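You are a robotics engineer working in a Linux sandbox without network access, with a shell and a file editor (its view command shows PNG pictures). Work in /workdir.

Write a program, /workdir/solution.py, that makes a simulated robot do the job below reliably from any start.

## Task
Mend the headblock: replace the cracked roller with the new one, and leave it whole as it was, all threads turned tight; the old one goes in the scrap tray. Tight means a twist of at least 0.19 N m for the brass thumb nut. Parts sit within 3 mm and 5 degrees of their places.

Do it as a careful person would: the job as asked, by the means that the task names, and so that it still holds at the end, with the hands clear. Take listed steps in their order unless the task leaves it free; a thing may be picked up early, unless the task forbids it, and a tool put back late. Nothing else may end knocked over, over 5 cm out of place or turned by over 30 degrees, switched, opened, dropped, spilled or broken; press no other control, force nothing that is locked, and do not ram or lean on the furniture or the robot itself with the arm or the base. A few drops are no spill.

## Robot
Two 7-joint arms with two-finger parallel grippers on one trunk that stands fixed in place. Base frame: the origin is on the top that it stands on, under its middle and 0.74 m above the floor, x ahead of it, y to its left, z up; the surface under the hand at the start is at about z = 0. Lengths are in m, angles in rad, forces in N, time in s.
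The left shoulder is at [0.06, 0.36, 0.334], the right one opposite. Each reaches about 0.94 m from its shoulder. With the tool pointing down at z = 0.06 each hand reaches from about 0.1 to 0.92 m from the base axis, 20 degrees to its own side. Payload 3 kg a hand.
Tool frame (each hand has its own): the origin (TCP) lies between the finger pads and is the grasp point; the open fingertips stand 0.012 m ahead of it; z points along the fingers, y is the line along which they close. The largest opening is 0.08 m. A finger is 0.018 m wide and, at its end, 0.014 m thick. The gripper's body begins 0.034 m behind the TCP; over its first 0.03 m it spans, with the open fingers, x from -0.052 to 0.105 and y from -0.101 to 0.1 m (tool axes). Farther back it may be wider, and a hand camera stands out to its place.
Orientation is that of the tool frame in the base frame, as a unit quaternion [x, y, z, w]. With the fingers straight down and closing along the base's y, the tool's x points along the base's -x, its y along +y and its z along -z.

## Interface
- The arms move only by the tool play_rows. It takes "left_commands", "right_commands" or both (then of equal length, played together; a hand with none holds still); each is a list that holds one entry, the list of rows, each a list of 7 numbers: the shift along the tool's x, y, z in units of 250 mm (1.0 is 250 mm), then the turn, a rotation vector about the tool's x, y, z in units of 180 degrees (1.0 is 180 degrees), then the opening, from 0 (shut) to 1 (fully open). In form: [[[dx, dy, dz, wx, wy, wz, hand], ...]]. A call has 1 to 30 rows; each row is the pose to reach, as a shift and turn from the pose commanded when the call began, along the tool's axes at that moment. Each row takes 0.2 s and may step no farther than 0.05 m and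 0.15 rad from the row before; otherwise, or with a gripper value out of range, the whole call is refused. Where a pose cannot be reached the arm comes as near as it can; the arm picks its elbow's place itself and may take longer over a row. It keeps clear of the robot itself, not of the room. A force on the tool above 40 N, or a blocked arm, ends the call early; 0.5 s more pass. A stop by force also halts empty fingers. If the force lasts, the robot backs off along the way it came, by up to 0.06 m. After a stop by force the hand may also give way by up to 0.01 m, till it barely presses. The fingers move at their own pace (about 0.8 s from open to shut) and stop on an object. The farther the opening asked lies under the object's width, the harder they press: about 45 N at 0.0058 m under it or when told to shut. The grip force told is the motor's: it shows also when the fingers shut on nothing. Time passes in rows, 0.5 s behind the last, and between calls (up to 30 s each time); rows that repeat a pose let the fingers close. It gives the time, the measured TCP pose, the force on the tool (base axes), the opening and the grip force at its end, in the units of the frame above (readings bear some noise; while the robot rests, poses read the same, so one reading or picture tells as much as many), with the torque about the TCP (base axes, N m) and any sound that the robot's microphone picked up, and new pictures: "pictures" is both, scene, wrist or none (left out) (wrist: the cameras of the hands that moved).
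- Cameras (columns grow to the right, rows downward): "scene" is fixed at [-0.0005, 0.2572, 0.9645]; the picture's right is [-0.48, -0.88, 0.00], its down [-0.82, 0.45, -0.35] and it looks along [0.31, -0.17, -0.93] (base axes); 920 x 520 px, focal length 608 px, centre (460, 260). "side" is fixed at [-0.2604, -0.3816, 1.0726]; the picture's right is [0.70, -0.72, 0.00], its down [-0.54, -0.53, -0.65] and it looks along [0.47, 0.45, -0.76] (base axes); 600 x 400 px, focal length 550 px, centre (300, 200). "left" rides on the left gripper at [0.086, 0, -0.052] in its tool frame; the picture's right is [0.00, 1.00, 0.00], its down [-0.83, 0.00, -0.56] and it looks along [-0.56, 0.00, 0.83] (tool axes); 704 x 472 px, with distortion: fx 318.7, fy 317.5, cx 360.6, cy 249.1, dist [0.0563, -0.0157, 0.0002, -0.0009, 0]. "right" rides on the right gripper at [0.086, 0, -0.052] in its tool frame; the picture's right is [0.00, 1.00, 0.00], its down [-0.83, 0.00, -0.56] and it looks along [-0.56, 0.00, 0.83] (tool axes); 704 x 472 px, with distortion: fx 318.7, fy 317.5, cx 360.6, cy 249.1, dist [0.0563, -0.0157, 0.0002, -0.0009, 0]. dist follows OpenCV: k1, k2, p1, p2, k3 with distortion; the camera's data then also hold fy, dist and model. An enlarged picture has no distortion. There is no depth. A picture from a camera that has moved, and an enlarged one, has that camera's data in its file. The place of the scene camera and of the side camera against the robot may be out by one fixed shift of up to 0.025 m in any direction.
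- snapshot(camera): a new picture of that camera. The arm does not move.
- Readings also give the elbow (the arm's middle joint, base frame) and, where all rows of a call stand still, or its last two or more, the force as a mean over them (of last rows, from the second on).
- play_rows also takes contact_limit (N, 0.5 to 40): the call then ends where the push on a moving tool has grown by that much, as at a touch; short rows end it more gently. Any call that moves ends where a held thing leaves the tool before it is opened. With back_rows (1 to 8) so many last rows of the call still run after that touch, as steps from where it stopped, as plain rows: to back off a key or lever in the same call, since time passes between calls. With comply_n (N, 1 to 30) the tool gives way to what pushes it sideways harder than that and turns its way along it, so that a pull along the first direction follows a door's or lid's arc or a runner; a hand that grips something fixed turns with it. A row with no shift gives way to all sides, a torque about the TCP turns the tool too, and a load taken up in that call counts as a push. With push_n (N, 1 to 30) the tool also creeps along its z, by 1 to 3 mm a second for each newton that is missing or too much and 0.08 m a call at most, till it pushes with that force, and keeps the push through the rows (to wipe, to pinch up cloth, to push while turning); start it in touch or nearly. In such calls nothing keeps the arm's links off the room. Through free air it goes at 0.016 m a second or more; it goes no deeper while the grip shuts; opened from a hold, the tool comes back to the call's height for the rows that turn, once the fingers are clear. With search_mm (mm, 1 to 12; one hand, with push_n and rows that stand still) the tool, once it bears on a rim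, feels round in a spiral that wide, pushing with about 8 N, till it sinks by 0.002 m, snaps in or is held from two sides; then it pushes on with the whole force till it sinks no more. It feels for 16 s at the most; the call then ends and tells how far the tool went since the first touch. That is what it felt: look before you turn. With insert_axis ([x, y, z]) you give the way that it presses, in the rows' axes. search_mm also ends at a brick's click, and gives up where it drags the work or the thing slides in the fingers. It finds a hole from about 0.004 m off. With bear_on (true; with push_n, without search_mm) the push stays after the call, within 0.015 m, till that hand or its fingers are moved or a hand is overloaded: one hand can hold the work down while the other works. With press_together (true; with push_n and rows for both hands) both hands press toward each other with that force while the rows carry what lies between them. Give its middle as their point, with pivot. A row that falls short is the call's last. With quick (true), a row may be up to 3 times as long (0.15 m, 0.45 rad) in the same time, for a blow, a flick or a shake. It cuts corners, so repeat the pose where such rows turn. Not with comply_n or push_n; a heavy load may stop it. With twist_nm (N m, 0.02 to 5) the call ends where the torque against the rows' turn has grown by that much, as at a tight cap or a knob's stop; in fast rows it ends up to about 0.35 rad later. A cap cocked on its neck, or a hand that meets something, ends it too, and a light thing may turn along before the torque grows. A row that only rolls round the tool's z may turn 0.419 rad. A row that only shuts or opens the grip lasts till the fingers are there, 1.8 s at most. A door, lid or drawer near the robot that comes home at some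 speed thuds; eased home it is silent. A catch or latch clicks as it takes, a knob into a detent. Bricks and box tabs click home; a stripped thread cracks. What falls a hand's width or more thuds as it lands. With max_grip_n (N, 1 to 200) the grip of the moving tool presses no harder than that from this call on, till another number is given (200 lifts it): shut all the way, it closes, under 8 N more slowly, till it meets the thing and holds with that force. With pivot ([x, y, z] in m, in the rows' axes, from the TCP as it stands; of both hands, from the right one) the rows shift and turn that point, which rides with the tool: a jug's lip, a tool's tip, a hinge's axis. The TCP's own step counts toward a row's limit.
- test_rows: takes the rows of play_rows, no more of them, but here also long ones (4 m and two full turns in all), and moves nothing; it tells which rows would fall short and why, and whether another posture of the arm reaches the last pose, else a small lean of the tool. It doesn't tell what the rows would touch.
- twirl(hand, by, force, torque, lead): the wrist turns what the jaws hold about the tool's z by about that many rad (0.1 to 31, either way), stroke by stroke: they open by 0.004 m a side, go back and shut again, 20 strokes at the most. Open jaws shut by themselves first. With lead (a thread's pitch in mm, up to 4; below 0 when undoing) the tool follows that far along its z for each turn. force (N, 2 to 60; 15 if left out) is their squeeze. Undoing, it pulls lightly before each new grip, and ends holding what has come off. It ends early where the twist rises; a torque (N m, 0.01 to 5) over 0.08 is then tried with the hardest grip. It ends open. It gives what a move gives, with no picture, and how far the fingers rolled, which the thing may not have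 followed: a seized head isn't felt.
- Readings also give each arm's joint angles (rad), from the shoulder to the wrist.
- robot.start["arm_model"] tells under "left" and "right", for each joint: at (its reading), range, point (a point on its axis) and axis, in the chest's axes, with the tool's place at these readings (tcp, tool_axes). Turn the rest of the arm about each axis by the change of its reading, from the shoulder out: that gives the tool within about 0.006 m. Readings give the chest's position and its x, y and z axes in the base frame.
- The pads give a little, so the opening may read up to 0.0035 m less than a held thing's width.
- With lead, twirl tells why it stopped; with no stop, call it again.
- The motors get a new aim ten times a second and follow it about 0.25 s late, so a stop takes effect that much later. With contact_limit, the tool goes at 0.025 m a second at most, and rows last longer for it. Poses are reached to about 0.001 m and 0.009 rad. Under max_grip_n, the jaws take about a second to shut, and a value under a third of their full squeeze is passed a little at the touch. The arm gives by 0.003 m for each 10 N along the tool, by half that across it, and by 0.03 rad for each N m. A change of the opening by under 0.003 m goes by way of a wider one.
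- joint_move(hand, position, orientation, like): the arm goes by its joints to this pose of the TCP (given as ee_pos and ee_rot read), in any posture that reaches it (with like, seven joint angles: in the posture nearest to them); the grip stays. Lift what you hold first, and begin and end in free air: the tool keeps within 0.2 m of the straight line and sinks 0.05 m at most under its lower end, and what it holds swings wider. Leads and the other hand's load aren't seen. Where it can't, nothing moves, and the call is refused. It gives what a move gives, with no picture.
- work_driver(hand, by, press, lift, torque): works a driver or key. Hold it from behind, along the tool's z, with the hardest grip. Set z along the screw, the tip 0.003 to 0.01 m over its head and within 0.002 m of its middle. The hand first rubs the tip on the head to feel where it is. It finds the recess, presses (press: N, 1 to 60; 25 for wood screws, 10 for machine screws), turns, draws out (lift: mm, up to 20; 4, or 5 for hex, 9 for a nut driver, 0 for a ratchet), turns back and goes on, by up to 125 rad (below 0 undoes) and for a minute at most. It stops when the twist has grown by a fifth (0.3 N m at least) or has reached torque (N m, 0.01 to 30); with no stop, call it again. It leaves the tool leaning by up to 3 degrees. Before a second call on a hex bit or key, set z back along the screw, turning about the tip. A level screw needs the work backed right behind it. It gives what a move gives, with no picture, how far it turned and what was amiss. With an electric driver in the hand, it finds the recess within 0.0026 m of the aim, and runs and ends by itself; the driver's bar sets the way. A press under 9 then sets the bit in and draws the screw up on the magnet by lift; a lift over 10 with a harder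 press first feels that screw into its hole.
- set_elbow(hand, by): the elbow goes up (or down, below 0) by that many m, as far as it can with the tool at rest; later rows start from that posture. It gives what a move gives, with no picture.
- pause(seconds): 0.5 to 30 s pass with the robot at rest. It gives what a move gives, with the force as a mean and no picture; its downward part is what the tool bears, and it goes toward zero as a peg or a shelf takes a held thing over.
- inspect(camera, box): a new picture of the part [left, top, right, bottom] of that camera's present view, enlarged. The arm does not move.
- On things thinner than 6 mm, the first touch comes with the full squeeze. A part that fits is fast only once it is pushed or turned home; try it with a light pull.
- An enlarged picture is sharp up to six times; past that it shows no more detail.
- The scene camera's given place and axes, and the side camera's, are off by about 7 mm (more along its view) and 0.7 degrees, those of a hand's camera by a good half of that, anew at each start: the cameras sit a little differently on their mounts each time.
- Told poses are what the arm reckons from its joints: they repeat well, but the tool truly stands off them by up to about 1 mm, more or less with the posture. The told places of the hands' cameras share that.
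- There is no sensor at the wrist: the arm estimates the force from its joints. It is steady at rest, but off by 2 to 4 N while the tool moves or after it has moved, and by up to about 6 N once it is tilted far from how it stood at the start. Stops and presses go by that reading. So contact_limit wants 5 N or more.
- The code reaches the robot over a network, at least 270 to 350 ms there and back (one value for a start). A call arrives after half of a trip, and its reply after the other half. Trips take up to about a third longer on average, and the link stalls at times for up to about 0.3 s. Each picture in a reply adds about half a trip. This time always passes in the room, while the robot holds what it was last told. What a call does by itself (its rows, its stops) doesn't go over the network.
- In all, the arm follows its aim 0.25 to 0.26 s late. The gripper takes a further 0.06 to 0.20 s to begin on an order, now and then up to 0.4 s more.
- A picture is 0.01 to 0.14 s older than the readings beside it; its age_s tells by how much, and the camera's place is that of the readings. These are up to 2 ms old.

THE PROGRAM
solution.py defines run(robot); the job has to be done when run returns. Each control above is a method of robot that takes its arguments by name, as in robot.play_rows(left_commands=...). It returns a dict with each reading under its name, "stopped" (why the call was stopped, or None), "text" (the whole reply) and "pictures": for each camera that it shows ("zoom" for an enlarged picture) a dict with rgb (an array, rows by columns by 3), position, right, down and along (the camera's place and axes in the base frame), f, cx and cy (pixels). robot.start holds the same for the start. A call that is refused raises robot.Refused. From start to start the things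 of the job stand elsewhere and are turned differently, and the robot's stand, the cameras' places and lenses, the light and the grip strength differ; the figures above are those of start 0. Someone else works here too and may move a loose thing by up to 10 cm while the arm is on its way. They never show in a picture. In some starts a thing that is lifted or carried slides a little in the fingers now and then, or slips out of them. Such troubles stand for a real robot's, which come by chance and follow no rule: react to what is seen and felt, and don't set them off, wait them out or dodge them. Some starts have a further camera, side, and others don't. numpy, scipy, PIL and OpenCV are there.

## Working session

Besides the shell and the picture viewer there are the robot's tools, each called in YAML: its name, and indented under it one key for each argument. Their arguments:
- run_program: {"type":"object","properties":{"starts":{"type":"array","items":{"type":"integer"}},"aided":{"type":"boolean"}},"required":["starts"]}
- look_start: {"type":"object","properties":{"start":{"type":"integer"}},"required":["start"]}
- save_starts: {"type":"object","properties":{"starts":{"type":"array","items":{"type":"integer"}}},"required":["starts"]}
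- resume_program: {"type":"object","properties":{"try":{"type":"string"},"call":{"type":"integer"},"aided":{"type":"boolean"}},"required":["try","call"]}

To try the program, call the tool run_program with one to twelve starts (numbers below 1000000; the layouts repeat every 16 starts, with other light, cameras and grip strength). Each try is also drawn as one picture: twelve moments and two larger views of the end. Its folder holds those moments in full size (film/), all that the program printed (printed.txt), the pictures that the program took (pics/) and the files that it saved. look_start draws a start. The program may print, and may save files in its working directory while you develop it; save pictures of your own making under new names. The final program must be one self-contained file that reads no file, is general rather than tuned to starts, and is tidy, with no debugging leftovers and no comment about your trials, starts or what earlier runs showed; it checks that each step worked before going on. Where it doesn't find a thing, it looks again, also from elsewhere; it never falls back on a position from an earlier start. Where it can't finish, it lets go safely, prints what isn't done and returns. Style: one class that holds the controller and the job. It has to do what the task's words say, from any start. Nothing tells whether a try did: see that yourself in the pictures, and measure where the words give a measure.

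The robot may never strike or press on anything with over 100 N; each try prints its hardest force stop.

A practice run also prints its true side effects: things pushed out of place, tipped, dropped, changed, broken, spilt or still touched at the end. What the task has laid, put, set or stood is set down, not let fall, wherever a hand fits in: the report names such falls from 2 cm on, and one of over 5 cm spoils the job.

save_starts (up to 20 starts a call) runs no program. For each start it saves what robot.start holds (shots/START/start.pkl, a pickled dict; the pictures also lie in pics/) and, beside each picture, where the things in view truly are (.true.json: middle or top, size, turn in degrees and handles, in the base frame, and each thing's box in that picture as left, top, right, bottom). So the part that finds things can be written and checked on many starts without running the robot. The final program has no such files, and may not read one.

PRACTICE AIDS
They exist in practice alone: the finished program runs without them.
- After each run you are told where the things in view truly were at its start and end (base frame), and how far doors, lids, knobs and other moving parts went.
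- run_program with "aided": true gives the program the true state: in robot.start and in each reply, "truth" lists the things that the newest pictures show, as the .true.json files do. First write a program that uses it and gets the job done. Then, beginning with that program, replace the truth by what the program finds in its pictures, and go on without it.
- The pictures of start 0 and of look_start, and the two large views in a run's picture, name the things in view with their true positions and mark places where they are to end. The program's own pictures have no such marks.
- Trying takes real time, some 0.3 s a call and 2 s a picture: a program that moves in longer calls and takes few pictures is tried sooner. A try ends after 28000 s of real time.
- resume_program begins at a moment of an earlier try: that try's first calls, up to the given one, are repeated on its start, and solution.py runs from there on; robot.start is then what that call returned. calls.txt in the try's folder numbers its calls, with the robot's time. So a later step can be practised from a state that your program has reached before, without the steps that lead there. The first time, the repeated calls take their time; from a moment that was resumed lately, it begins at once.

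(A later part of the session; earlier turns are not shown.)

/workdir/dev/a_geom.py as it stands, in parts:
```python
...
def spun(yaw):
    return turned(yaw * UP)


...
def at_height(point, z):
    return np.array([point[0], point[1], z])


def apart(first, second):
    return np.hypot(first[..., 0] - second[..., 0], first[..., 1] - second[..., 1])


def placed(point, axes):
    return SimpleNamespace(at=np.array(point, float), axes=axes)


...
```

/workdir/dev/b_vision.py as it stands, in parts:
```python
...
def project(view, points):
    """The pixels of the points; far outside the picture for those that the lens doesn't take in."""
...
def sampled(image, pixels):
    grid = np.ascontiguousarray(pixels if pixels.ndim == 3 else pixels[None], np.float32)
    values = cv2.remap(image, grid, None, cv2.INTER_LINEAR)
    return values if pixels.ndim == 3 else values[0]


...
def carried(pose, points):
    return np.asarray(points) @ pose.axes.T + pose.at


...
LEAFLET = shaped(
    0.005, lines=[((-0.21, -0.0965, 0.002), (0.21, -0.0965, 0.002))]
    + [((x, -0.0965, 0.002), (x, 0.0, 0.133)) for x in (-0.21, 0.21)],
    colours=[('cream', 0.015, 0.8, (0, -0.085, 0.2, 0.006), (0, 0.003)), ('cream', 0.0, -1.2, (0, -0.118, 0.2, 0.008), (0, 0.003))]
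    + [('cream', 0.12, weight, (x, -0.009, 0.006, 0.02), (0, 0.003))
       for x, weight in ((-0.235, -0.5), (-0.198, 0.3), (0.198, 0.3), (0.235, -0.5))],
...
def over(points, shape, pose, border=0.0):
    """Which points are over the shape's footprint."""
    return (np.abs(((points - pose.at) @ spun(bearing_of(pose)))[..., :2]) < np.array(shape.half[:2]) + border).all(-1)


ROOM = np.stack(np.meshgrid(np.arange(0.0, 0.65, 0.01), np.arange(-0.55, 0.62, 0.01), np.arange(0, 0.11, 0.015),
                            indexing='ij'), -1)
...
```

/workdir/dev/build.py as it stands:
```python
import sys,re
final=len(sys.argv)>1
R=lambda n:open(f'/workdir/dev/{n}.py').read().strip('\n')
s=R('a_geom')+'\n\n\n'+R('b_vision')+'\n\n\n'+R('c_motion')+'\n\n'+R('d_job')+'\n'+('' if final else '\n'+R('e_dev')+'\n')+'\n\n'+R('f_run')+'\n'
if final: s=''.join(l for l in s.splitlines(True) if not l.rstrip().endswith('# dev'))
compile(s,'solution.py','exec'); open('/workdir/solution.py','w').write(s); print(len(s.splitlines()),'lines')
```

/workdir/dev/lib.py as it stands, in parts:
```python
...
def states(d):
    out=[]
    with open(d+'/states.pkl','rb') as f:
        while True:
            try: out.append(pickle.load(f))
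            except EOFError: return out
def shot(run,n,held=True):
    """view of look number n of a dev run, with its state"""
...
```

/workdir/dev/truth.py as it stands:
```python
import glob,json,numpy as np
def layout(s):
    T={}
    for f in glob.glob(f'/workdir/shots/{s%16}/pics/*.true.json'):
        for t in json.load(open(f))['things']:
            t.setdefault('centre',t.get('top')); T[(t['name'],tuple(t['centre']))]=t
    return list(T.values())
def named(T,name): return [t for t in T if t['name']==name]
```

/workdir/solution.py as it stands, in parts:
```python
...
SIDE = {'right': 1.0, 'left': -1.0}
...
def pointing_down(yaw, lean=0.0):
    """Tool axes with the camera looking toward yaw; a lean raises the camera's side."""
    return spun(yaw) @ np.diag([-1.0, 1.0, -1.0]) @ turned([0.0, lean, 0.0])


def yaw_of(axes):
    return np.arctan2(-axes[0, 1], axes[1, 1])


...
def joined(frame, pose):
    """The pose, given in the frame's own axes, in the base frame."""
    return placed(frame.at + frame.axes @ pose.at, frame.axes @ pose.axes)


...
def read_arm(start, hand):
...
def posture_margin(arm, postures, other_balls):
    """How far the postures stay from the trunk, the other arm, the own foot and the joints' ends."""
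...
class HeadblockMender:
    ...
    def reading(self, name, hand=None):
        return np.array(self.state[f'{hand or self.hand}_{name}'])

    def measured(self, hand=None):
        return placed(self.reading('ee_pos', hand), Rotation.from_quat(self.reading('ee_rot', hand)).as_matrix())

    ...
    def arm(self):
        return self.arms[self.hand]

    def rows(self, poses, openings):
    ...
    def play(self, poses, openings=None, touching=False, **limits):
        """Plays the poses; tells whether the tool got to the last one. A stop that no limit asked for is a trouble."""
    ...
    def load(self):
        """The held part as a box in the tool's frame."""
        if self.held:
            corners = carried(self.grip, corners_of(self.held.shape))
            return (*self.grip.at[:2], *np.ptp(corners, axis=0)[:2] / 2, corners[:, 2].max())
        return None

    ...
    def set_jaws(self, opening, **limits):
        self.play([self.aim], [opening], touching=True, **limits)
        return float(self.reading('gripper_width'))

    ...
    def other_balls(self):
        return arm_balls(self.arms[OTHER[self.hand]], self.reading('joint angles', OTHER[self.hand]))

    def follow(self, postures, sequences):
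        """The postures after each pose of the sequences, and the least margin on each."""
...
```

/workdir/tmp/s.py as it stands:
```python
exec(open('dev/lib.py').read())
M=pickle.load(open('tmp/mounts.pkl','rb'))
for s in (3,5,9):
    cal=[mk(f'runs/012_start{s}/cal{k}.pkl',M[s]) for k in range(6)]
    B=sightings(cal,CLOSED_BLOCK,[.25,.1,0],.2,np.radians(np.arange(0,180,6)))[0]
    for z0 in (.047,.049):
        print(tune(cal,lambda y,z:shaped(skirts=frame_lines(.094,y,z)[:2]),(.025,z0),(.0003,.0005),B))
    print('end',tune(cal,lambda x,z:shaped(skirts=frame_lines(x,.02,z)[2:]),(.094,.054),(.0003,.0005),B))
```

View /workdir/tmp/a.png

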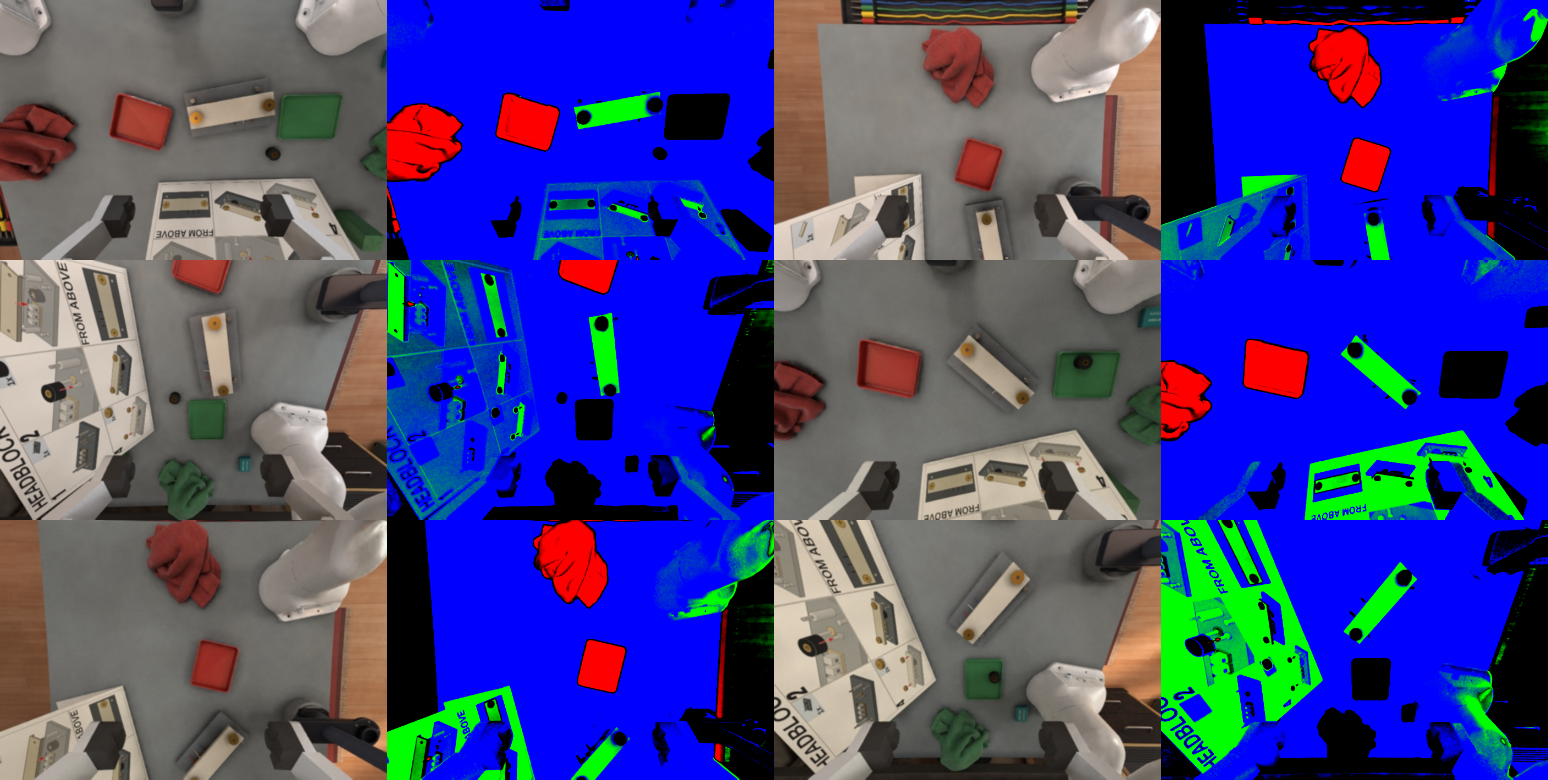

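```bash
cd /workdir && cat > dev/surveys.py <<'E'
def survey_runs():
    out={}
    for d in sorted(glob.glob('/workdir/runs/0*_start*')):
        r=d.split('/')[-1]
        if int(r[:3])>=16 and glob.glob(d+'/states.pkl') and glob.glob(d+'/log.txt') and open(d+'/log.txt').readline().startswith('0.0 STEP find'): out[int(r.split('start')[1])]=r
    return out
E
cat > /tmp/x.py <<'E'
exec(open('dev/lib.py').read()); exec(open('dev/surveys.py').read())
def logs_of(rgb):
    logs = np.log(rgb + 4); sample = logs[::6, ::6].reshape(-1, 3)
    grey = (np.abs(np.diff(sample, axis=1)).max(1) < 0.2) & (sample.mean(1) > 3.8) & (sample.mean(1) < 5.15)
    med=np.median(sample[grey],axis=0); r,g,b=np.moveaxis(logs-med,2,0)
    return ((r+g+b)/3).astype(np.float32),(r-b).astype(np.float32),np.exp(med.mean())
for s,run in survey_runs().items():
    T=layout(s); L=named(T,'headblock leaflet')[0]; lp=placed(at_height(L['centre'],0),spun(np.radians(L['yaw'])))
    paper=carried(lp,[(x,y,0.003+1.373*(y+.0965)) for x in np.linspace(-.2,.2,30) for y in np.linspace(-.094,-.085,4)])
    G=ROOM[10:50,25:92,0].reshape(-1,3); ok=~over(G,LEAFLET,lp,0.02)
    for t in T:
        if 'leaflet' not in t['name'] and t.get('centre'): ok&=apart(G,np.array(t['centre']))>0.5*max(t.get('size',[.25])[:2])+0.05
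    for y in (.36,-.36): ok&=apart(G,np.array([.06,y]))>.2
    ok&=apart(G,np.zeros(2))>.16
    line='%4d'%s
    for n in (1,2,3):
        v=shot(run,n); li,wa,m=logs_of(v.rgb)
        def st(P,q):
            px=project(v,P); c=sampled(v.clear,px)>.99
            return (np.percentile(sampled(li,px)[c],q), np.median(sampled(wa,px)[c])) if c.sum()>5 else (np.full(len(q),np.nan),np.nan)
        a,aw=st(G[ok],[50,90,98]); b,bw=st(paper,[25,60])
        line+=' | m%3.0f T %.2f %.2f %.2f P %.2f %.2f w%.2f'%(m,*a,*b,bw-aw)
    print(line)
E
python3 /tmp/x.py
```

```text
  10 | m134 T 0.12 0.14 0.16 P 0.27 0.33 w0.13 | m138 T 0.06 0.08 0.09 P 0.27 0.33 w0.13 | m114 T 0.13 0.22 0.34 P 0.33 0.40 w0.13
  13 | m152 T 0.10 0.22 0.25 P 0.43 0.49 w0.06 | m157 T 0.03 0.08 0.10 P 0.33 0.42 w0.06 | m130 T 0.01 0.11 0.14 P 0.43 0.50 w0.09
   3 | m129 T -0.03 0.13 0.17 P 0.38 0.44 w0.11 | m139 T 0.01 0.06 0.07 P 0.20 0.33 w0.10 | m117 T -0.04 0.11 0.55 P 0.42 0.50 w0.11
   4 | m109 T -0.01 0.12 0.17 P 0.42 0.53 w0.12 | m118 T 0.02 0.08 0.12 P 0.35 0.47 w0.10 | m103 T -0.01 0.08 0.10 P 0.38 0.49 w0.12
   6 | m112 T 0.01 0.11 0.13 P 0.26 0.39 w0.13 | m126 T -0.01 0.04 0.06 P 0.02 0.34 w0.12 | m107 T 0.01 0.14 0.18 P 0.34 0.44 w0.13
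   9 | m130 T 0.10 0.15 0.16 P 0.27 0.35 w0.07 | m146 T 0.04 0.11 0.31 P 0.26 0.33 w0.08 | m125 T 0.14 0.23 0.25 P 0.33 0.45 w0.08
 101 | m121 T 0.07 0.11 0.39 P 0.26 0.31 w0.09 | m133 T 0.02 0.06 0.07 P 0.22 0.28 w0.08 | m113 T -0.02 0.42 0.44 P 0.31 0.38 w0.09
 102 | m 99 T 0.02 0.11 0.13 P 0.40 0.47 w0.10 | m103 T 0.01 0.05 0.06 P 0.35 0.43 w0.09 | m100 T -0.04 0.06 0.09 P 0.33 0.40 w0.10
 103 | m138 T 0.09 0.13 0.14 P 0.26 0.35 w0.11 | m143 T 0.02 0.06 0.07 P 0.15 0.28 w0.11 | m125 T 0.08 0.14 0.15 P 0.30 0.37 w0.12
 104 | m145 T 0.15 0.21 0.23 P 0.36 0.46 w0.06 | m150 T 0.04 0.08 0.10 P 0.31 0.38 w0.05 | m136 T 0.14 0.17 0.18 P 0.36 0.45 w0.07
 107 | m107 T 0.06 0.11 0.12 P 0.40 0.49 w0.13 | m110 T 0.03 0.07 0.08 P 0.36 0.44 w0.12 | m110 T 0.03 0.13 0.14 P 0.41 0.50 w0.13
 108 | m113 T 0.04 0.08 0.09 P 0.30 0.38 w0.04 | m133 T -0.00 0.05 0.06 P 0.22 0.34 w0.04 | m116 T 0.08 0.13 0.15 P 0.33 0.43 w0.05
 110 | m121 T 0.04 0.10 0.11 P 0.18 0.25 w0.13 | m128 T -0.00 0.04 0.06 P 0.16 0.25 w0.13 | m119 T 0.02 0.09 0.15 P 0.21 0.28 w0.13
 111 | m139 T 0.10 0.14 0.16 P 0.27 0.33 w0.13 | m141 T 0.01 0.06 0.07 P 0.24 0.29 w0.12 | m131 T 0.06 0.16 0.19 P 0.33 0.38 w0.13
```

```bash
cd /workdir && dev/lg 024_start102 239 320 "sight"; awk '$2>270 && $2<292' runs/024_start102/calls.txt | tr '\n' ';'; echo; cat dev/e13.py; tail -n 40 runs/020*/printed.txt | cut -c1-200
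```

```text
239.6 STEP take off the second nut
239.6 plan 2 margin 0.019 room 0.044 [0.1904 0.0323 0.0725] yaw 45
243.9 look 15 [0.1901 0.0319 0.1923]
243.9 block q 0.86 s 334 [ 0.165 0.105 -0.0002] [ 0.7666 -0.7592 -0.158 ] turn 0.08 true off [ -0. -1. -35.2]
246.0 look 16 [0.1903 0.0311 0.1127]
246.0 fetch nut q 0.88 [0.1912 0.0315 0.0653] [-0.0351 -0.0694 0.2816] true off [ 0.2 -1.5 0.3]
249.3 lower gap 0.0 off [ 0.2 -0.1] [-0.3 0. 0.5]
250.5 width 0.0246 37.8 [-1.6 2.3 0.3]
250.5 proud 0.2820385101028333 0.0
262.9 regrip 0.0244 [0.1915 0.0319 0.0736] [0.2 1.4 1.2] -0.22
275.6 regrip 0.0244 [0.1918 0.0314 0.0739] [ 2.5 -2. 0.2] -0.12
281.6 stop row 27 : the force on the tool passed its limit at 40 N (the readings are from after the stop) [0.1914 0.0308 0.0745] [0.1912 0.0315 0.0748] [-0.7 4.5 -3.8]
281.6 TROUBLE the arm met something
286.4 stop row 1 : the force on the tool passed its limit at 40 N (the readings are from after the stop) [0.1918 0.0272 0.0741] [0.1914 0.0308 0.0745] [-0.1 0.4 -0.1]
287.8 STEP take off the second nut
298.4 look 17 [0.2799 0.0492 0.3603]
302.6 look 18 [ 0.3004 -0.1503 0.4197]
305.5 look 19 [0.3 0.1203 0.4002]
305.5 block q 0.88 s 499 [0.1649 0.0979 0.0001] [-0.0669 -7.1459 0.1473] turn 0.24 true off [ -0.1 -0.1 -34.9]
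305.5 plan 2 margin 0.020 room 0.046 [0.1915 0.0246 0.074 ] yaw 45
311.3 look 20 [0.1913 0.0241 0.1942]
311.3 block q 0.84 s 323 [0.1654 0.0971 0.0002] [ 0.4487 -0.7876 0.2125] turn 0.01 true off [ 0.4 -0.9 -34.8]
313.5 look 21 [0.1912 0.024 0.1134]
313.5 fetch nut q 0.91 [0.1921 0.0238 0.0673] [0.083 0.0018 0.7994] true off [ 0.1 -1.2 0.3]
316.9 lower gap 0.4 off [-0.1 0.2] [ 1.7 -1. -0.5]
318.3 width 0.0244 37.1 [-1.7 0.9 -0.6]
318.3 proud 2.3003389297882872 1.5
115 275.6 s play_rows;116 281.6 s play_rows;117 286.4 s play_rows;118 287.8 s play_rows;119 289.3 s play_rows;120 289.6 s test_rows;

def run(robot):
    b = B(robot); h = 'right'; b.grip[h] = 0.0
    p0, R0 = b.pose(h)
    def brief(tag, rep):
        p, R = b.pose(h)
        print(tag, 't%.1f' % rep['time_s'], ((p - p0) * 1e3).round(1), 'a %.0f' % np.degrees(ang()), 'tilt %.1f' % np.degrees(np.arccos(-R[2,2])), 'F', rep['right_wrist_force'], 'q', np.round(rep['right_joint angles'], 2), (rep['stopped'] or '')[10:18], (rep['stopped'] or '')[50:75])
    def at(a, g, dz=0): return (p0 + [0, 0, dz], Rot.from_euler('z', a).as_matrix() @ R0, g)
    def ang(): return (np.arctan2(*(b.pose(h)[1] @ R0.T)[[1, 0], 0]) + .3) % (2 * np.pi) - .3
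    def rows(poses, **kw):
        rep = None
        for i in range(0, len(poses), 30):
            p, R = b.cmd[h]; out = []; last = np.zeros(3)
            for q, S, g in poses[i:i+30]:
                w = Rot.from_matrix(R.T @ S).as_rotvec(); w2 = w * (1 - 2*np.pi/max(np.linalg.norm(w), 1e-6))
                last = w if np.linalg.norm(w - last) < np.pi else w2
                out.append([float(x) for x in (*(R.T @ (q-p)/0.25), *(last/np.pi), g)])
            rep = b.call('play_rows', right_commands=[out], **kw); b.cmd[h] = poses[i:i+30][-1][:2]
            if rep['stopped']: b.sync(h); break
        return rep
    def back():
        a = ang(); rows([(*b.cmd[h], .46)] * 2 + [at(a, .46)] + [at(x, .46) for x in np.linspace(a, 0, 14)[1:]] + [at(0, .46), at(0, 0), at(0, 0)])
    def stroke(step, g=0, **kw):
        n = int(np.ceil(4.7 / step)); brief(f'stroke {step} g{g} {kw}', rows([at(x, g, x * .00016) for x in np.linspace(0, 4.7, n + 1)[1:]], **kw)); back()
    stroke(.4, contact_limit=15); stroke(.2, contact_limit=15); stroke(.1, contact_limit=15)
    stroke(.2, contact_limit=25)
    rows([at(0, .46)] * 2); stroke(.4, .46, contact_limit=8)
    for turn in (2.3, 4.3):
        q = np.array(b.last['right_joint angles']); q[6] -= turn; p, R = b.pose(h)
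        try:
            rep = b.call('joint_move', hand=h, position=(p + [0, 0, turn * .00016]).tolist(), orientation=Rot.from_matrix(Rot.from_euler('z', turn).as_matrix() @ R).as_quat().tolist(), like=q.tolist()); b.sync(h); brief('joint', rep)
            print('   ', [x for x in rep['text'].split('\n') if not x.startswith(('left_', 'right_', 'chest', 'time_s'))])
        except robot.Refused as e: print('refused', e)
        back()
stroke 0.4 g0 {'contact_limit': 15} t157.2 [-0.5 -0.6  0.1] a 62 tilt 0.2 F [0.1, -2.0, 1.9] q [ 0.16  0.44  0.91  2.54 -0.84  0.46  0.33]  row 5 ( ol passed its limit at 40
stroke 0.2 g0 {'contact_limit': 15} t168.3 [ 0.5 -1.3  1. ] a 269 tilt 0.2 F [-1.2, -6.4, 1.4] q [-0.2   0.86  1.24  2.49 -1.3   0.84 -3.03]  
stroke 0.1 g0 {'contact_limit': 15} t185.7 [ 0.2 -1.2  0.3] a 269 tilt 0.3 F [-0.1, -6.7, 1.3] q [-0.2   0.86  1.24  2.49 -1.3   0.83 -3.03]  
stroke 0.2 g0 {'contact_limit': 25} t197.5 [ 0.5 -1.1  1.1] a 269 tilt 0.1 F [-0.9, -6.0, 2.8] q [-0.2   0.86  1.24  2.49 -1.3   0.84 -3.04]  
stroke 0.4 g0.46 {'contact_limit': 8} t208.6 [0.2 0.3 0.8] a 269 tilt 0.4 F [0.6, 0.2, 0.9] q [-0.2   0.87  1.24  2.49 -1.31  0.84 -3.03]  
joint t218.2 [ 0.7 -0.6  0.1] a 131 tilt 0.3 F [0.7, -0.1, 2.3] q [ 0.35  0.35  0.74  2.57 -0.65  0.39 -1.02]  
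    ['stops so far: 1, the hardest at 40 N']
joint t230.5 [ 0.  -0.2  0.1] a 247 tilt 0.0 F [2.3, 1.8, 0.6] q [ 0.78  0.26  0.37  2.6  -0.3   0.32 -3.28]  
    ['stops so far: 1, the hardest at 40 N']
```

```bash
cd /workdir && dev/lg 024_start107 367 520 "regrip" | grep -v -E "LEAFLET|SPARES" | cut -c1-170
```

```text
367.3 STEP look into the headblock
367.3 plan 81 margin 0.034 room 0.109 [0.259 0.1024 0.18 ] yaw -90
370.0 look 23 [0.258 0.1025 0.1798]
370.0 sight ['BLOCK'] | [0.2587 0.1021 0. ] c1.00 q0.59 t0 | [0.3103 0.145 0.0002] c0.81 q0.23 t0 | [0.2501 0.0773 0. ] c0.70 q0.07 t0 | [0.291 0.0853 0.0002] c0.60 q0.08
370.0 block q 0.60 s 325 [ 0.2587 0.1021 -0.0001] [-0.2484 -0.276 -0.0606] turn -179.95 true off [ 0.7 0.1 -35.1]
370.0 STEP put the cracked roller in the scrap tray
370.0 plan 73 margin 0.026 room 0.140 [ 0.2755 -0.1055 0.18 ] yaw -120
373.6 look 24 [ 0.2755 -0.1053 0.1792]
373.6 sight ['SCRAP_TRAY'] | [ 0.2553 -0.1408 -0.0003] c1.00 q1.00 t0 | [ 0.2435 -0.148 -0.0002] c0.83 q0.45 t0 | [ 0.2528 -0.1372 0.0001] c0.80 q0.12 t0
373.6 plan 3 margin 0.054 room 0.005 [0.2264 0.0822 0.0445] yaw 105
378.9 look 25 [0.2267 0.0826 0.1648]
378.9 sight ['BLOCK'] | [0.2586 0.1029 0.0001] c1.10 q0.54 t0 | [ 0.3006 0.1533 -0. ] c0.96 q0.18 t0 | [0.2513 0.1189 0.0001] c1.02 q0.12 t0 | [0.2856 0.1058 0. ] c0.67 q
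378.9 block q 0.54 s 307 [0.2586 0.1029 0.0001] [-0.0934 0.7788 0.1166] turn 0.08 true off [ 0.6 0.9 -34.9]
381.6 look 26 [0.2273 0.0827 0.0843]
381.6 fetch cracked roller q 0.73 [0.2266 0.0826 0.0342] [ 0.2235 -0.2952 0.1546] true off [0.6 0.6 0.2]
385.0 lower gap 0.2 off [ 0.2 -0. ] [-0.2 0.4 0.2]
386.8 width 0.031 38.5 [ 0.6 -0.3 0.2]
388.8 plan 56 margin 0.032 room 0.082 [ 0.3353 -0.1408 0.13 ] yaw 180
392.8 look 27 [ 0.3348 -0.141 0.1295]
392.8 grip cracked roller q 0.95 [ 1.1689 -0.1807 -0.8827 0.0115 -0.1252 0.0004] w 0.031 true off [0. 0.2 0.6]
392.8 sight ['SCRAP_TRAY'] | [ 0.2702 -0.1444 -0.0001] c0.64 q0.90 t0
392.8 TROUBLE the scrap tray is not to be seen
395.5 plan 40 margin 0.084 room 0.019 [ 0.2988 -0.0095 0.0239] yaw 150
398.3 look 28 [ 0.2987 -0.0096 0.06 ]
398.3 grip cracked roller q 0.75 [ 0.0002 -0.6647 0.5257 -0.014 -0.0119 -0.0005] w 0.031 true off [1.2 0.5 0.6]
402.4 stop row 7 contact [ 0.2986 -0.0096 0.0211] [ 0.2985 -0.0101 0.0164] [0.2 1.8 0.4]
402.4 lower gap 0.7 off [0.1 0.5] [0.2 1.8 0.4]
406.5 STEP put the cracked roller in the scrap tray
413.8 look 29 [0.2801 0.0491 0.3603]
418.1 look 30 [ 0.3006 -0.15 0.4201]
421.4 look 31 [0.3007 0.119 0.4002]
421.4 sight ['SCRAP_TRAY'] | [ 0.2556 -0.1399 -0.0001] c1.00 q0.98 t0 | [ 0.2596 -0.1509 0. ] c0.89 q0.38 t0 | [ 0.2545 -0.1404 -0.0001] c0.84 q0.22 t0 | [ 0.3584 -0.4686
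421.4 sight ['BLOCK'] | [ 0.2581 0.1029 -0.0002] c0.85 q0.62 t0 | [ 0.3096 0.1498 -0. ] c0.67 q0.12 t0 | [ 0.2598 0.0919 -0.0002] c0.57 q0.12 t0 | [0.2824 0.1035 0. ] c0.
421.4 block q 0.62 s 486 [ 0.2581 0.1029 -0.0002] [-0.4909 -0.0269 -0.1568] turn 0.07 true off [ 0.1 0.9 -35.2]
421.4 plan 33 margin 0.026 room 0.191 [ 0.2556 -0.1399 0.27 ] yaw 90
427.4 look 32 [ 0.255 -0.1396 0.2694]
427.4 sight ['SCRAP_TRAY'] | [ 0.2554 -0.1396 -0. ] c1.00 q0.81 t0 | [ 0.2554 -0.1396 -0.0001] c1.00 q0.80 t0 | [ 0.2554 -0.1396 -0. ] c1.00 q0.79 t0 | [ 0.2554 -0.1396 0
427.4 sight ['OLD_ROLLER']
427.4 sight ['OLD_ROLLER']
427.4 plan 5 margin 0.078 room 0.018 [ 0.3001 -0.0095 0.0212] yaw 112
430.4 look 33 [ 0.2998 -0.009 0.1419]
430.4 sight ['OLD_ROLLER'] | [ 0.2996 -0.0093 0.0096] c1.17 q0.94 t0 | [0.2832 0.1252 0.011 ] c0.57 q0.27 t0 | [0.3056 0.1359 0.0134] c0.56 q0.20 t0 | [0.2377 0.0618 0.01
432.7 look 34 [ 0.3006 -0.0093 0.06 ]
432.7 fetch cracked roller q 0.88 [ 0.2997 -0.0095 0.0103] [ 0.0681 -0.0652 0.3422] true off [0.7 0.5 0.3]
436.3 lower gap -0.1 off [-0. 0.3] [2.6 1.2 1.6]
438.2 width 0.031 37.6 [3. 1.4 0.5]
440.3 plan 56 margin 0.033 room 0.082 [ 0.3354 -0.1396 0.13 ] yaw 180
444.0 look 35 [ 0.3354 -0.1399 0.1296]
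444.0 grip cracked roller q 0.95 [ 1.1562 -0.9219 -0.3345 0.0307 -0.141 0.0011] w 0.031 true off [0.8 0. 0.6]
444.0 sight ['SCRAP_TRAY'] | [ 0.2704 -0.1445 -0.0003] c0.63 q0.90 t0
444.0 TROUBLE the scrap tray is not to be seen
446.6 plan 40 margin 0.083 room 0.017 [ 0.2984 -0.0101 0.0241] yaw 150
449.1 look 36 [ 0.2986 -0.0092 0.0608]
449.1 grip cracked roller q 0.79 [-0.7268 0.6719 -0.102 0.0025 0.168 0. ] w 0.031 true off [ 0.3 -0.3 0.8]
453.1 stop row 7 contact [ 0.2991 -0.0107 0.0204] [ 0.2993 -0.0099 0.016 ] [0.8 0.4 2.7]
453.1 lower gap 0.4 off [-0.2 -0.8] [0.8 0.4 2.7]
457.5 STEP put the cracked roller in the scrap tray
464.7 look 37 [0.2804 0.0505 0.3598]
469.2 look 38 [ 0.3008 -0.1497 0.4211]
472.5 look 39 [0.299 0.1203 0.3997]
472.5 sight ['SCRAP_TRAY'] | [ 0.2556 -0.1399 -0.0001] c1.00 q0.97 t0 | [ 0.2632 -0.1514 0.0001] c0.90 q0.48 t0 | [ 0.2569 -0.1389 -0.0002] c0.84 q0.24 t0 | [ 0.3468 -0.4
472.5 sight ['BLOCK'] | [ 0.2581 0.1029 -0.0001] c0.84 q0.64 t0 | [ 0.3079 0.1474 -0.0001] c0.67 q0.15 t0 | [0.2802 0.1075 0.0002] c0.58 q0.10 t0 | [ 0.3004 0.1632 -0.000
472.5 block q 0.64 s 502 [ 0.2581 0.1029 -0.0001] [ 0.0153 0.0484 -0.1078] turn 0.05 true off [ 0.1 0.9 -35.1]
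472.5 plan 33 margin 0.026 room 0.191 [ 0.2556 -0.1399 0.27 ] yaw 90
478.2 look 40 [ 0.2562 -0.1403 0.2702]
478.2 sight ['SCRAP_TRAY'] | [ 0.2556 -0.1395 -0.0003] c1.00 q0.90 t0 | [ 0.2556 -0.1396 -0.0002] c1.00 q0.87 t0 | [ 0.2556 -0.1396 -0.0001] c1.00 q0.84 t0 | [ 0.2556 -0.
478.2 sight ['OLD_ROLLER']
478.2 sight ['OLD_ROLLER']
478.2 plan 5 margin 0.077 room 0.018 [ 0.2998 -0.0108 0.0209] yaw 112
481.2 look 41 [ 0.3001 -0.0109 0.1396]
481.2 sight ['OLD_ROLLER'] | [ 0.2999 -0.01 0.0102] c1.19 q0.90 t0 | [0.2893 0.1195 0.0111] c0.54 q0.29 t0 | [0.2789 0.1051 0.0161] c0.52 q0.24 t0 | [0.2393 0.0707 0.0126
483.0 look 42 [ 0.2991 -0.0102 0.0599]
483.0 fetch cracked roller q 0.36 [ 0.2999 -0.01 0.0103] [ 0.0501 -0.11 0.2522] true off [-6.1 26. 0.3]
483.0 plan 5 margin 0.077 room 0.017 [ 0.2999 -0.0099 0.0205] yaw 112
485.4 look 43 [ 0.3003 -0.0103 0.1412]
485.4 sight ['OLD_ROLLER'] | [ 0.3115 -0.0517 0.0099] c1.19 q0.86 t0 | [0.2836 0.1173 0.0117] c0.56 q0.22 t0 | [0.3052 0.1376 0.0156] c0.56 q0.19 t0 | [0.2355 0.0641 0.01
485.4 plan 2 margin 0.060 room 0.010 [ 0.3115 -0.0517 0.0205] yaw 45
489.1 look 44 [ 0.3113 -0.0525 0.1409]
489.1 sight ['OLD_ROLLER'] | [ 0.3118 -0.0518 0.0099] c1.16 q0.90 t0 | [0.2456 0.0694 0.0152] c0.57 q0.12 t0
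491.1 look 45 [ 0.3121 -0.0511 0.0611]
491.1 fetch cracked roller q 0.82 [ 0.3115 -0.0517 0.0101] [-0.2593 0.1689 0.0746] true off [0.5 0.3 0.1]
494.6 lower gap 0.2 off [-0.5 -0.4] [1.1 0.8 2.1]
496.1 width 0.031 37.9 [1.6 0.8 2. ]
498.1 plan 56 margin 0.033 room 0.082 [ 0.3356 -0.1395 0.13 ] yaw 180
503.3 look 46 [ 0.3349 -0.1401 0.1302]
503.3 grip cracked roller q 0.96 [ 1.46 -0.7243 0.0271 -0.0078 -0.1675 -0.0004] w 0.031 true off [0.8 0.6 0.3]
503.3 sight ['SCRAP_TRAY'] | [ 0.2702 -0.1445 -0.0003] c0.65 q0.91 t0
503.3 plan 19 margin 0.028 room 0.010 [ 0.2671 -0.1452 0.0313] yaw 180
507.3 look 47 [ 0.2664 -0.1456 0.0675]
507.3 grip cracked roller q 0.95 [ 0.7167 -0.3753 -0.0977 -0.0381 -0.1895 -0.0038] w 0.031 true off [1.2 0.5 0.2]
511.4 stop row 7 contact [ 0.2665 -0.1456 0.0272] [ 0.2663 -0.1456 0.023 ] [1.9 0.2 0.5]
511.4 lower gap 0.2 off [0.2 0. ] [1.9 0.2 0.5]
514.8 plan 55 margin 0.028 room 0.114 [ 0.3102 -0.1445 0.18 ] yaw 180
519.1 look 48 [ 0.31 -0.1447 0.1801]
519.1 sight ['SCRAP_TRAY'] | [ 0.2547 -0.1405 -0.0004] c0.91 q0.95 t0 | [ 0.2555 -0.1334 -0.0004] c0.84 q0.53 t0 | [ 0.2574 -0.1412 0.0001] c0.76 q0.18 t0
519.1 sight ['OLD_ROLLER'] | [ 0.2707 -0.1444 0.0146] c1.20 q0.91 t0
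519.1 STEP put the new roller on
519.1 plan 8 margin 0.036 room 0.010 [0.2351 0.3098 0.0246] yaw 180
```

```bash
cd /workdir && cat > dev/xb.py <<'E'

def bare(robot,layout,hand='right',opening=0.0):
    import pickle
    m=HeadblockMender.__new__(HeadblockMender)
    st=pickle.load(open(f'/workdir/shots/{layout}/start.pkl','rb'))
    m.robot=robot; m.state=robot.start; m.hand=hand
    m.arms={h:read_arm(st,h) for h in SIDE}
    m.aims={h:m.measured(h) for h in SIDE}; m.openings={h:opening for h in SIDE}; m.held=None; m.doubt={h:1 for h in SIDE}
    np.set_printoptions(precision=2,suppress=True,linewidth=200)
    return m
E
cat > dev/x2.py <<'E'
def run(robot):
    m=bare(robot,6)
    m.aims['right']=placed([0.1912,0.0315,0.074],pointing_down(np.pi/4))
    def show(tag): print(tag,'t%.1f'%m.state['time_s'],'yaw %.0f'%np.degrees(yaw_of(m.measured().axes)),(m.measured().at-[0.1912,0.0315,0.074])*1e3,'q',m.reading('joint angles'),'F',m.reading('wrist_force'),'mg %.3f'%posture_margin(m.arm,m.reading('joint angles'),m.other_balls())[0],(m.state['stopped'] or '')[:30])
    show('start')
    poses=[joined(m.aim,placed([0,0,-k/30*.00075],spun(-k/30*1.5*np.pi))) for k in range(1,31)]
    v,_=m.follow(m.reading('joint angles'),[poses])
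    for k in (19,23,25,27,29): print('model',k,v[k][0],'%.3f'%posture_margin(m.arm,v[k],m.other_balls())[0])
    print(m.arm.low,m.arm.high)
    for a,b in ((0,20),(20,24),(24,25),(25,26),(26,27),(27,28),(28,29),(29,30)):
        try: m.play(poses[a:b],touching=True)
        except Trouble: pass
        show(b-1)
    m.set_jaws(0.037); show('open')
E
cat solution.py dev/xb.py dev/x2.py > /tmp/s.py && cp /tmp/s.py solution.py
```

```text
(no output)
```

resume_program:
  try: "024_start102"
  call: 115

```text
start 102: the program ran to its end; ended at 290 s after 9 calls; force stops 0; side effects: none; picture: runs/025_start102/film.png
truly, at the start (base frame, m): headblock middle [0.165, 0.107, 0.035], turned -70.0 degrees; new roller middle [0.288, 0.086, 0.01], turned 168.0 degrees; head cover middle [0.165, 0.107, 0.053], turned -70.0 degrees; brass thumb nut middle [0.138, 0.18, 0.065], turned -70.0 degrees; brass thumb nut middle [0.191, 0.033, 0.065], turned -70.0 degrees; cracked roller middle [0.166, 0.069, 0.034], turned -70.0 degrees; scrap tray top [0.285, -0.171, 0.004], turned -78.0 degrees; headblock leaflet middle [0.533, 0.051, 0.133], turned -110.0 degrees; green tile block middle [0.56, 0.41, 0.048], turned 89.0 degrees; green tour shirt middle [0.343, 0.541, 0.032], its own corners (two of the hem, then the upper outer ends) [[0.264, 0.537, 0.001], [0.336, 0.545, 0.001], [0.392, 0.443, 0.001], [0.288, 0.618, 0.001]], the middle of its top edge [0.427, 0.519, 0.005], 20% lying open; green spares tray middle [0.277, 0.326, 0.006], turned -67.0 degrees; step two key middle [0.485, 0.739, 0.123], slid to -0.0 (shut 0.0, open 0.003); step one key middle [0.443, 0.739, 0.123], slid to -0.0 (shut 0.0, open 0.003); step three key middle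 [0.527, 0.739, 0.123], slid to -0.0 (shut 0.0, open 0.003); step four key middle [0.569, 0.739, 0.123], slid to -0.0 (shut 0.0, open 0.003); step five key middle [0.611, 0.739, 0.123], slid to -0.0 (shut 0.0, open 0.003)
truly, at the end (base frame, m): headblock middle [0.165, 0.104, 0.035], turned -70.0 degrees; new roller middle [0.288, 0.086, 0.01], turned 168.0 degrees; head cover middle [0.165, 0.104, 0.053], turned -70.0 degrees; brass thumb nut middle [0.24, -0.049, 0.007], turned 169.0 degrees; brass thumb nut middle [0.192, 0.031, 0.067], turned 23.0 degrees; cracked roller middle [0.166, 0.067, 0.034], turned -70.0 degrees; scrap tray top [0.285, -0.171, 0.004], turned -78.0 degrees; scrap tray middle [0.285, -0.171, 0.014], turned -78.0 degrees; green spares tray middle [0.277, 0.326, 0.006], turned -67.0 degrees; headblock leaflet middle [0.533, 0.051, 0.133], turned -110.0 degrees; step four key middle [0.569, 0.739, 0.123], slid to -0.0 (shut 0.0, open 0.003); step five key middle [0.611, 0.739, 0.123], slid to -0.0 (shut 0.0, open 0.003); step three key middle [0.527, 0.739, 0.123], slid to -0.0 (shut 0.0, open 0.003); step six key middle [0.653, 0.739, 0.123], slid to -0.0 (shut 0.0, open 0.003); step two key middle [0.485, 0.739, 0.123], slid to -0.0 (shut 0.0, open 0.003); step seven key middle [0.695, 0.739, 0.123], slid to -0.0 (shut 0.0, open 0.003)
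truly, parts that move: step two key slides from 0 (shut) to 3 (open) mm: -0 at the start, -0 to -0 on the way, -0 at the end; step one key slides from 0 (shut) to 3 (open) mm: -0 at the start, -0 to -0 on the way, -0 at the end; step three key slides from 0 (shut) to 3 (open) mm: -0 at the start, -0 to -0 on the way, -0 at the end; step four key slides from 0 (shut) to 3 (open) mm: -0 at the start, -0 to -0 on the way, -0 at the end; step five key slides from 0 (shut) to 3 (open) mm: -0 at the start, -0 to -0 on the way, -0 at the end; step six key slides from 0 (shut) to 3 (open) mm: -0 at the start, -0 to -0 on the way, -0 at the end; step seven key slides from 0 (shut) to 3 (open) mm: -0 at the start, -0 to -0 on the way, -0 at the end; step eight key slides from 0 (shut) to 3 (open) mm: -0 at the start, -0 to -0 on the way, -0 at the end
start t275.6 yaw 45 [ 0.7 -0.1 -0.3] q [ 0.72  0.22  0.46  2.67 -0.35  0.29  0.71] F [ 2.5 -2.   0.2] mg 0.027 
model 19 [ 0.09  0.42  0.99  2.61 -0.9   0.45 -2.04] 0.052
model 23 [-0.01  0.5   1.08  2.59 -1.01  0.52 -2.6 ] 0.022
model 25 [-0.05  0.55  1.12  2.58 -1.07  0.56 -2.88] 0.021
model 27 [-0.09  0.59  1.15  2.58 -1.11  0.6  -3.16] 0.027
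model 29 [-0.12  0.63  1.18  2.57 -1.16  0.64 -3.45] 0.038
[-2.86 -1.73 -2.86  0.1  -2.86 -0.58 -3.65] [2.86 1.73 2.86 3.04 2.86 3.12 2.08]
19 t280.4 yaw -135 [ 0.5 -0.1  0.2] q [ 0.09  0.42  0.99  2.61 -0.9   0.45 -2.04] F [0.2 1.3 1. ] mg 0.051 
23 t282.0 yaw -99 [ 0.1 -0.4  0.4] q [-0.01  0.5   1.08  2.59 -1.01  0.52 -2.6 ] F [-0.6 -4.4  3.1] mg 0.022 
24 t283.1 yaw -90 [ 0.2 -0.3  0.4] q [-0.03  0.52  1.1   2.59 -1.04  0.54 -2.74] F [-2.5 -3.4 -0.1] mg 0.020 
25 t284.1 yaw -81 [ 0.2 -0.3  0.4] q [-0.05  0.54  1.11  2.58 -1.07  0.56 -2.88] F [-0.3 -5.2  0.5] mg 0.021 
26 t285.2 yaw -72 [ 0.2 -0.3  0.5] q [-0.07  0.56  1.13  2.58 -1.09  0.58 -3.02] F [-1.5 -4.2 -0.1] mg 0.023 
27 t286.2 yaw -63 [ 0.2 -0.3  0.5] q [-0.08  0.58  1.14  2.58 -1.11  0.6  -3.17] F [-2.8 -2.6  1.9] mg 0.027 
28 t287.2 yaw -54 [ 0.2 -0.3  0.5] q [-0.1   0.61  1.16  2.58 -1.13  0.62 -3.31] F [-3.  -3.2  0.4] mg 0.033 
29 t288.2 yaw -45 [ 0.2 -0.3  0.5] q [-0.11  0.63  1.17  2.57 -1.16  0.64 -3.46] F [-0.3 -3.4 -0.6] mg 0.038 
open t289.4 yaw -45 [0.7 0.7 0.6] q [-0.11  0.63  1.17  2.57 -1.16  0.64 -3.46] F [ 2.3  0.7 -1. ] mg 0.038
```

```bash
cd /workdir && python3 dev/build.py >/dev/null; cat > dev/x2.py <<'E'
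def run(robot):
    m=bare(robot,6)
    P=np.array([0.1912,0.0315,0.074])
    m.aims['right']=placed(P,pointing_down(np.pi/4))
    def show(tag): print(tag,'t%.1f'%m.state['time_s'],'yaw %.0f'%np.degrees(yaw_of(m.measured().axes)),(m.measured().at-P)*1e3,'q',m.reading('joint angles'),'F',m.reading('wrist_force'),'mg %.3f'%posture_margin(m.arm,m.reading('joint angles'),m.other_balls())[0],(m.state['stopped'] or '')[:30])
    poses=[joined(m.aim,placed([0,0,-k/30*.00075],spun(-k/30*1.5*np.pi))) for k in range(1,31)]
    for dx in (0,0.001,0.002,0.004,0.008,0.015):
        r=robot.test_rows(right_commands=m.rows([placed(p.at-[dx,0,0],p.axes) for p in poses],[0]*30)); print(dx,r['text'][:150])
    for rep in range(3):
        try: m.play(poses,touching=True)
        except Trouble:
            show('stop'); print([x for x in m.state['text'].split('\n') if not x.startswith(('left_', 'right_', 'chest', 'time_s'))])
            m.set_jaws(0.0,contact_limit=40); show('still'); return
        show('whole')
        back=poses[::-1][::2]+[placed(P,pointing_down(np.pi/4))]*3
        m.play([m.aim]+back,[.037]*len(back)+[0.0],touching=True); show('back')
E
cat solution.py dev/xb.py dev/x2.py > /tmp/s.py && cp /tmp/s.py solution.py
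```

```text
(no output)
```

resume_program:
  try: "024_start102"
  call: 115

```text
start 102: the program ran to its end; ended at 315 s after 12 calls; force stops 0; side effects: head nut1 is still touched; picture: runs/026_start102/film.png
truly, at the start (base frame, m): headblock middle [0.165, 0.107, 0.035], turned -70.0 degrees; new roller middle [0.288, 0.086, 0.01], turned 168.0 degrees; head cover middle [0.165, 0.107, 0.053], turned -70.0 degrees; brass thumb nut middle [0.138, 0.18, 0.065], turned -70.0 degrees; brass thumb nut middle [0.191, 0.033, 0.065], turned -70.0 degrees; cracked roller middle [0.166, 0.069, 0.034], turned -70.0 degrees; scrap tray top [0.285, -0.171, 0.004], turned -78.0 degrees; headblock leaflet middle [0.533, 0.051, 0.133], turned -110.0 degrees; green tile block middle [0.56, 0.41, 0.048], turned 89.0 degrees; green tour shirt middle [0.343, 0.541, 0.032], its own corners (two of the hem, then the upper outer ends) [[0.264, 0.537, 0.001], [0.336, 0.545, 0.001], [0.392, 0.443, 0.001], [0.288, 0.618, 0.001]], the middle of its top edge [0.427, 0.519, 0.005], 20% lying open; green spares tray middle [0.277, 0.326, 0.006], turned -67.0 degrees; step two key middle [0.485, 0.739, 0.123], slid to -0.0 (shut 0.0, open 0.003); step one key middle [0.443, 0.739, 0.123], slid to -0.0 (shut 0.0, open 0.003); step three key middle [0.527, 0.739, 0.123], slid to -0.0 (shut 0.0, open 0.003); step four key middle [0.569, 0.739, 0.123], slid to -0.0 (shut 0.0, open 0.003); step five key middle [0.611, 0.739, 0.123], slid to -0.0 (shut 0.0, open 0.003)
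truly, at the end (base frame, m): headblock middle [0.165, 0.104, 0.035], turned -70.0 degrees; new roller middle [0.288, 0.086, 0.01], turned 168.0 degrees; head cover middle [0.165, 0.104, 0.053], turned -70.0 degrees; brass thumb nut middle [0.24, -0.049, 0.007], turned 169.0 degrees; brass thumb nut middle [0.192, 0.031, 0.069], turned -157.0 degrees; cracked roller middle [0.166, 0.067, 0.034], turned -70.0 degrees; scrap tray middle [0.285, -0.171, 0.014], turned -78.0 degrees; green spares tray middle [0.277, 0.326, 0.006], turned -67.0 degrees; headblock leaflet middle [0.533, 0.051, 0.133], turned -110.0 degrees; step four key middle [0.569, 0.739, 0.123], slid to -0.0 (shut 0.0, open 0.003); step five key middle [0.611, 0.739, 0.123], slid to -0.0 (shut 0.0, open 0.003); step three key middle [0.527, 0.739, 0.123], slid to -0.0 (shut 0.0, open 0.003); plectrum tin middle [0.14, 0.45, 0.008], turned -87.0 degrees; step six key middle [0.653, 0.739, 0.123], slid to -0.0 (shut 0.0, open 0.003); step two key middle [0.485, 0.739, 0.123], slid to -0.0 (shut 0.0, open 0.003); step seven key middle [0.695, 0.739, 0.123], slid to -0.0 (shut 0.0, open 0.003)
truly, parts that move: step two key slides from 0 (shut) to 3 (open) mm: -0 at the start, -0 to -0 on the way, -0 at the end; step one key slides from 0 (shut) to 3 (open) mm: -0 at the start, -0 to -0 on the way, -0 at the end; step three key slides from 0 (shut) to 3 (open) mm: -0 at the start, -0 to -0 on the way, -0 at the end; step four key slides from 0 (shut) to 3 (open) mm: -0 at the start, -0 to -0 on the way, -0 at the end; step five key slides from 0 (shut) to 3 (open) mm: -0 at the start, -0 to -0 on the way, -0 at the end; step six key slides from 0 (shut) to 3 (open) mm: -0 at the start, -0 to -0 on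 the way, -0 at the end; step seven key slides from 0 (shut) to 3 (open) mm: -0 at the start, -0 to -0 on the way, -0 at the end
0 every row is in reach
0.001 every row is in reach
0.002 every row is in reach
0.004 every row is in reach
0.008 every row is in reach
0.015 every row is in reach
whole t284.1 yaw -45 [ 0.3 -0.3  0.7] q [-0.12  0.63  1.17  2.57 -1.16  0.64 -3.46] F [ 0.  -3.5  0.2] mg 0.037 
back t289.5 yaw 45 [ 1.2  0.2 -0.1] q [ 0.72  0.22  0.46  2.66 -0.34  0.3   0.71] F [4.1 0.3 0. ] mg 0.028 
whole t296.3 yaw -45 [ 0.8 -0.9  0.6] q [-0.12  0.63  1.17  2.57 -1.15  0.64 -3.47] F [ 0.3 -2.9 -0.4] mg 0.036 
back t302.1 yaw 45 [0.9 0.1 0.5] q [ 0.72  0.22  0.45  2.66 -0.35  0.3   0.71] F [ 2.8 -1.4  0.7] mg 0.027 
whole t308.9 yaw -45 [ 0.9 -0.8  1.4] q [-0.12  0.63  1.18  2.57 -1.14  0.64 -3.47] F [ 0.8 -5.3  1.3] mg 0.036 
back t315.1 yaw 45 [ 0.5 -0.1 -0.1] q [ 0.73  0.22  0.45  2.66 -0.35  0.3   0.72] F [ 2.  -1.   0.4] mg 0.027
```

```bash
cd /workdir && python3 dev/build.py >/dev/null; cat > dev/x2.py <<'E'
def run(robot):
    m=bare(robot,6)
    keep=lambda r:[x for x in r['text'].split('\n') if not x.startswith(('left_','chest'))]
    print(keep(robot.start))
    import time
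    for k in range(3):
        r=robot.pause(seconds=0.5); print([x for x in keep(r) if 'joint' in x or 'ee_pos' in x or 'force' in x or 'time' in x])
    r=robot.play_rows(right_commands=[[[0,0,0,0,0,0,0.039/0.08]]],pictures='both'); print(keep(r))
E
cat solution.py dev/xb.py dev/x2.py > /tmp/s.py && cp /tmp/s.py solution.py; ls runs/024_start102/film runs/024_start102
```

```text
runs/024_start102:
calls.txt
film
film.png
log.txt
pics
printed.txt
solution.py
states.pkl

runs/024_start102/film:
00_0s.png
01_34s.png
02_74s.png
03_101s.png
04_146s.png
05_210s.png
06_296s.png
07_422s.png
08_580s.png
09_683s.png
10_802s.png
11_897s.png
```

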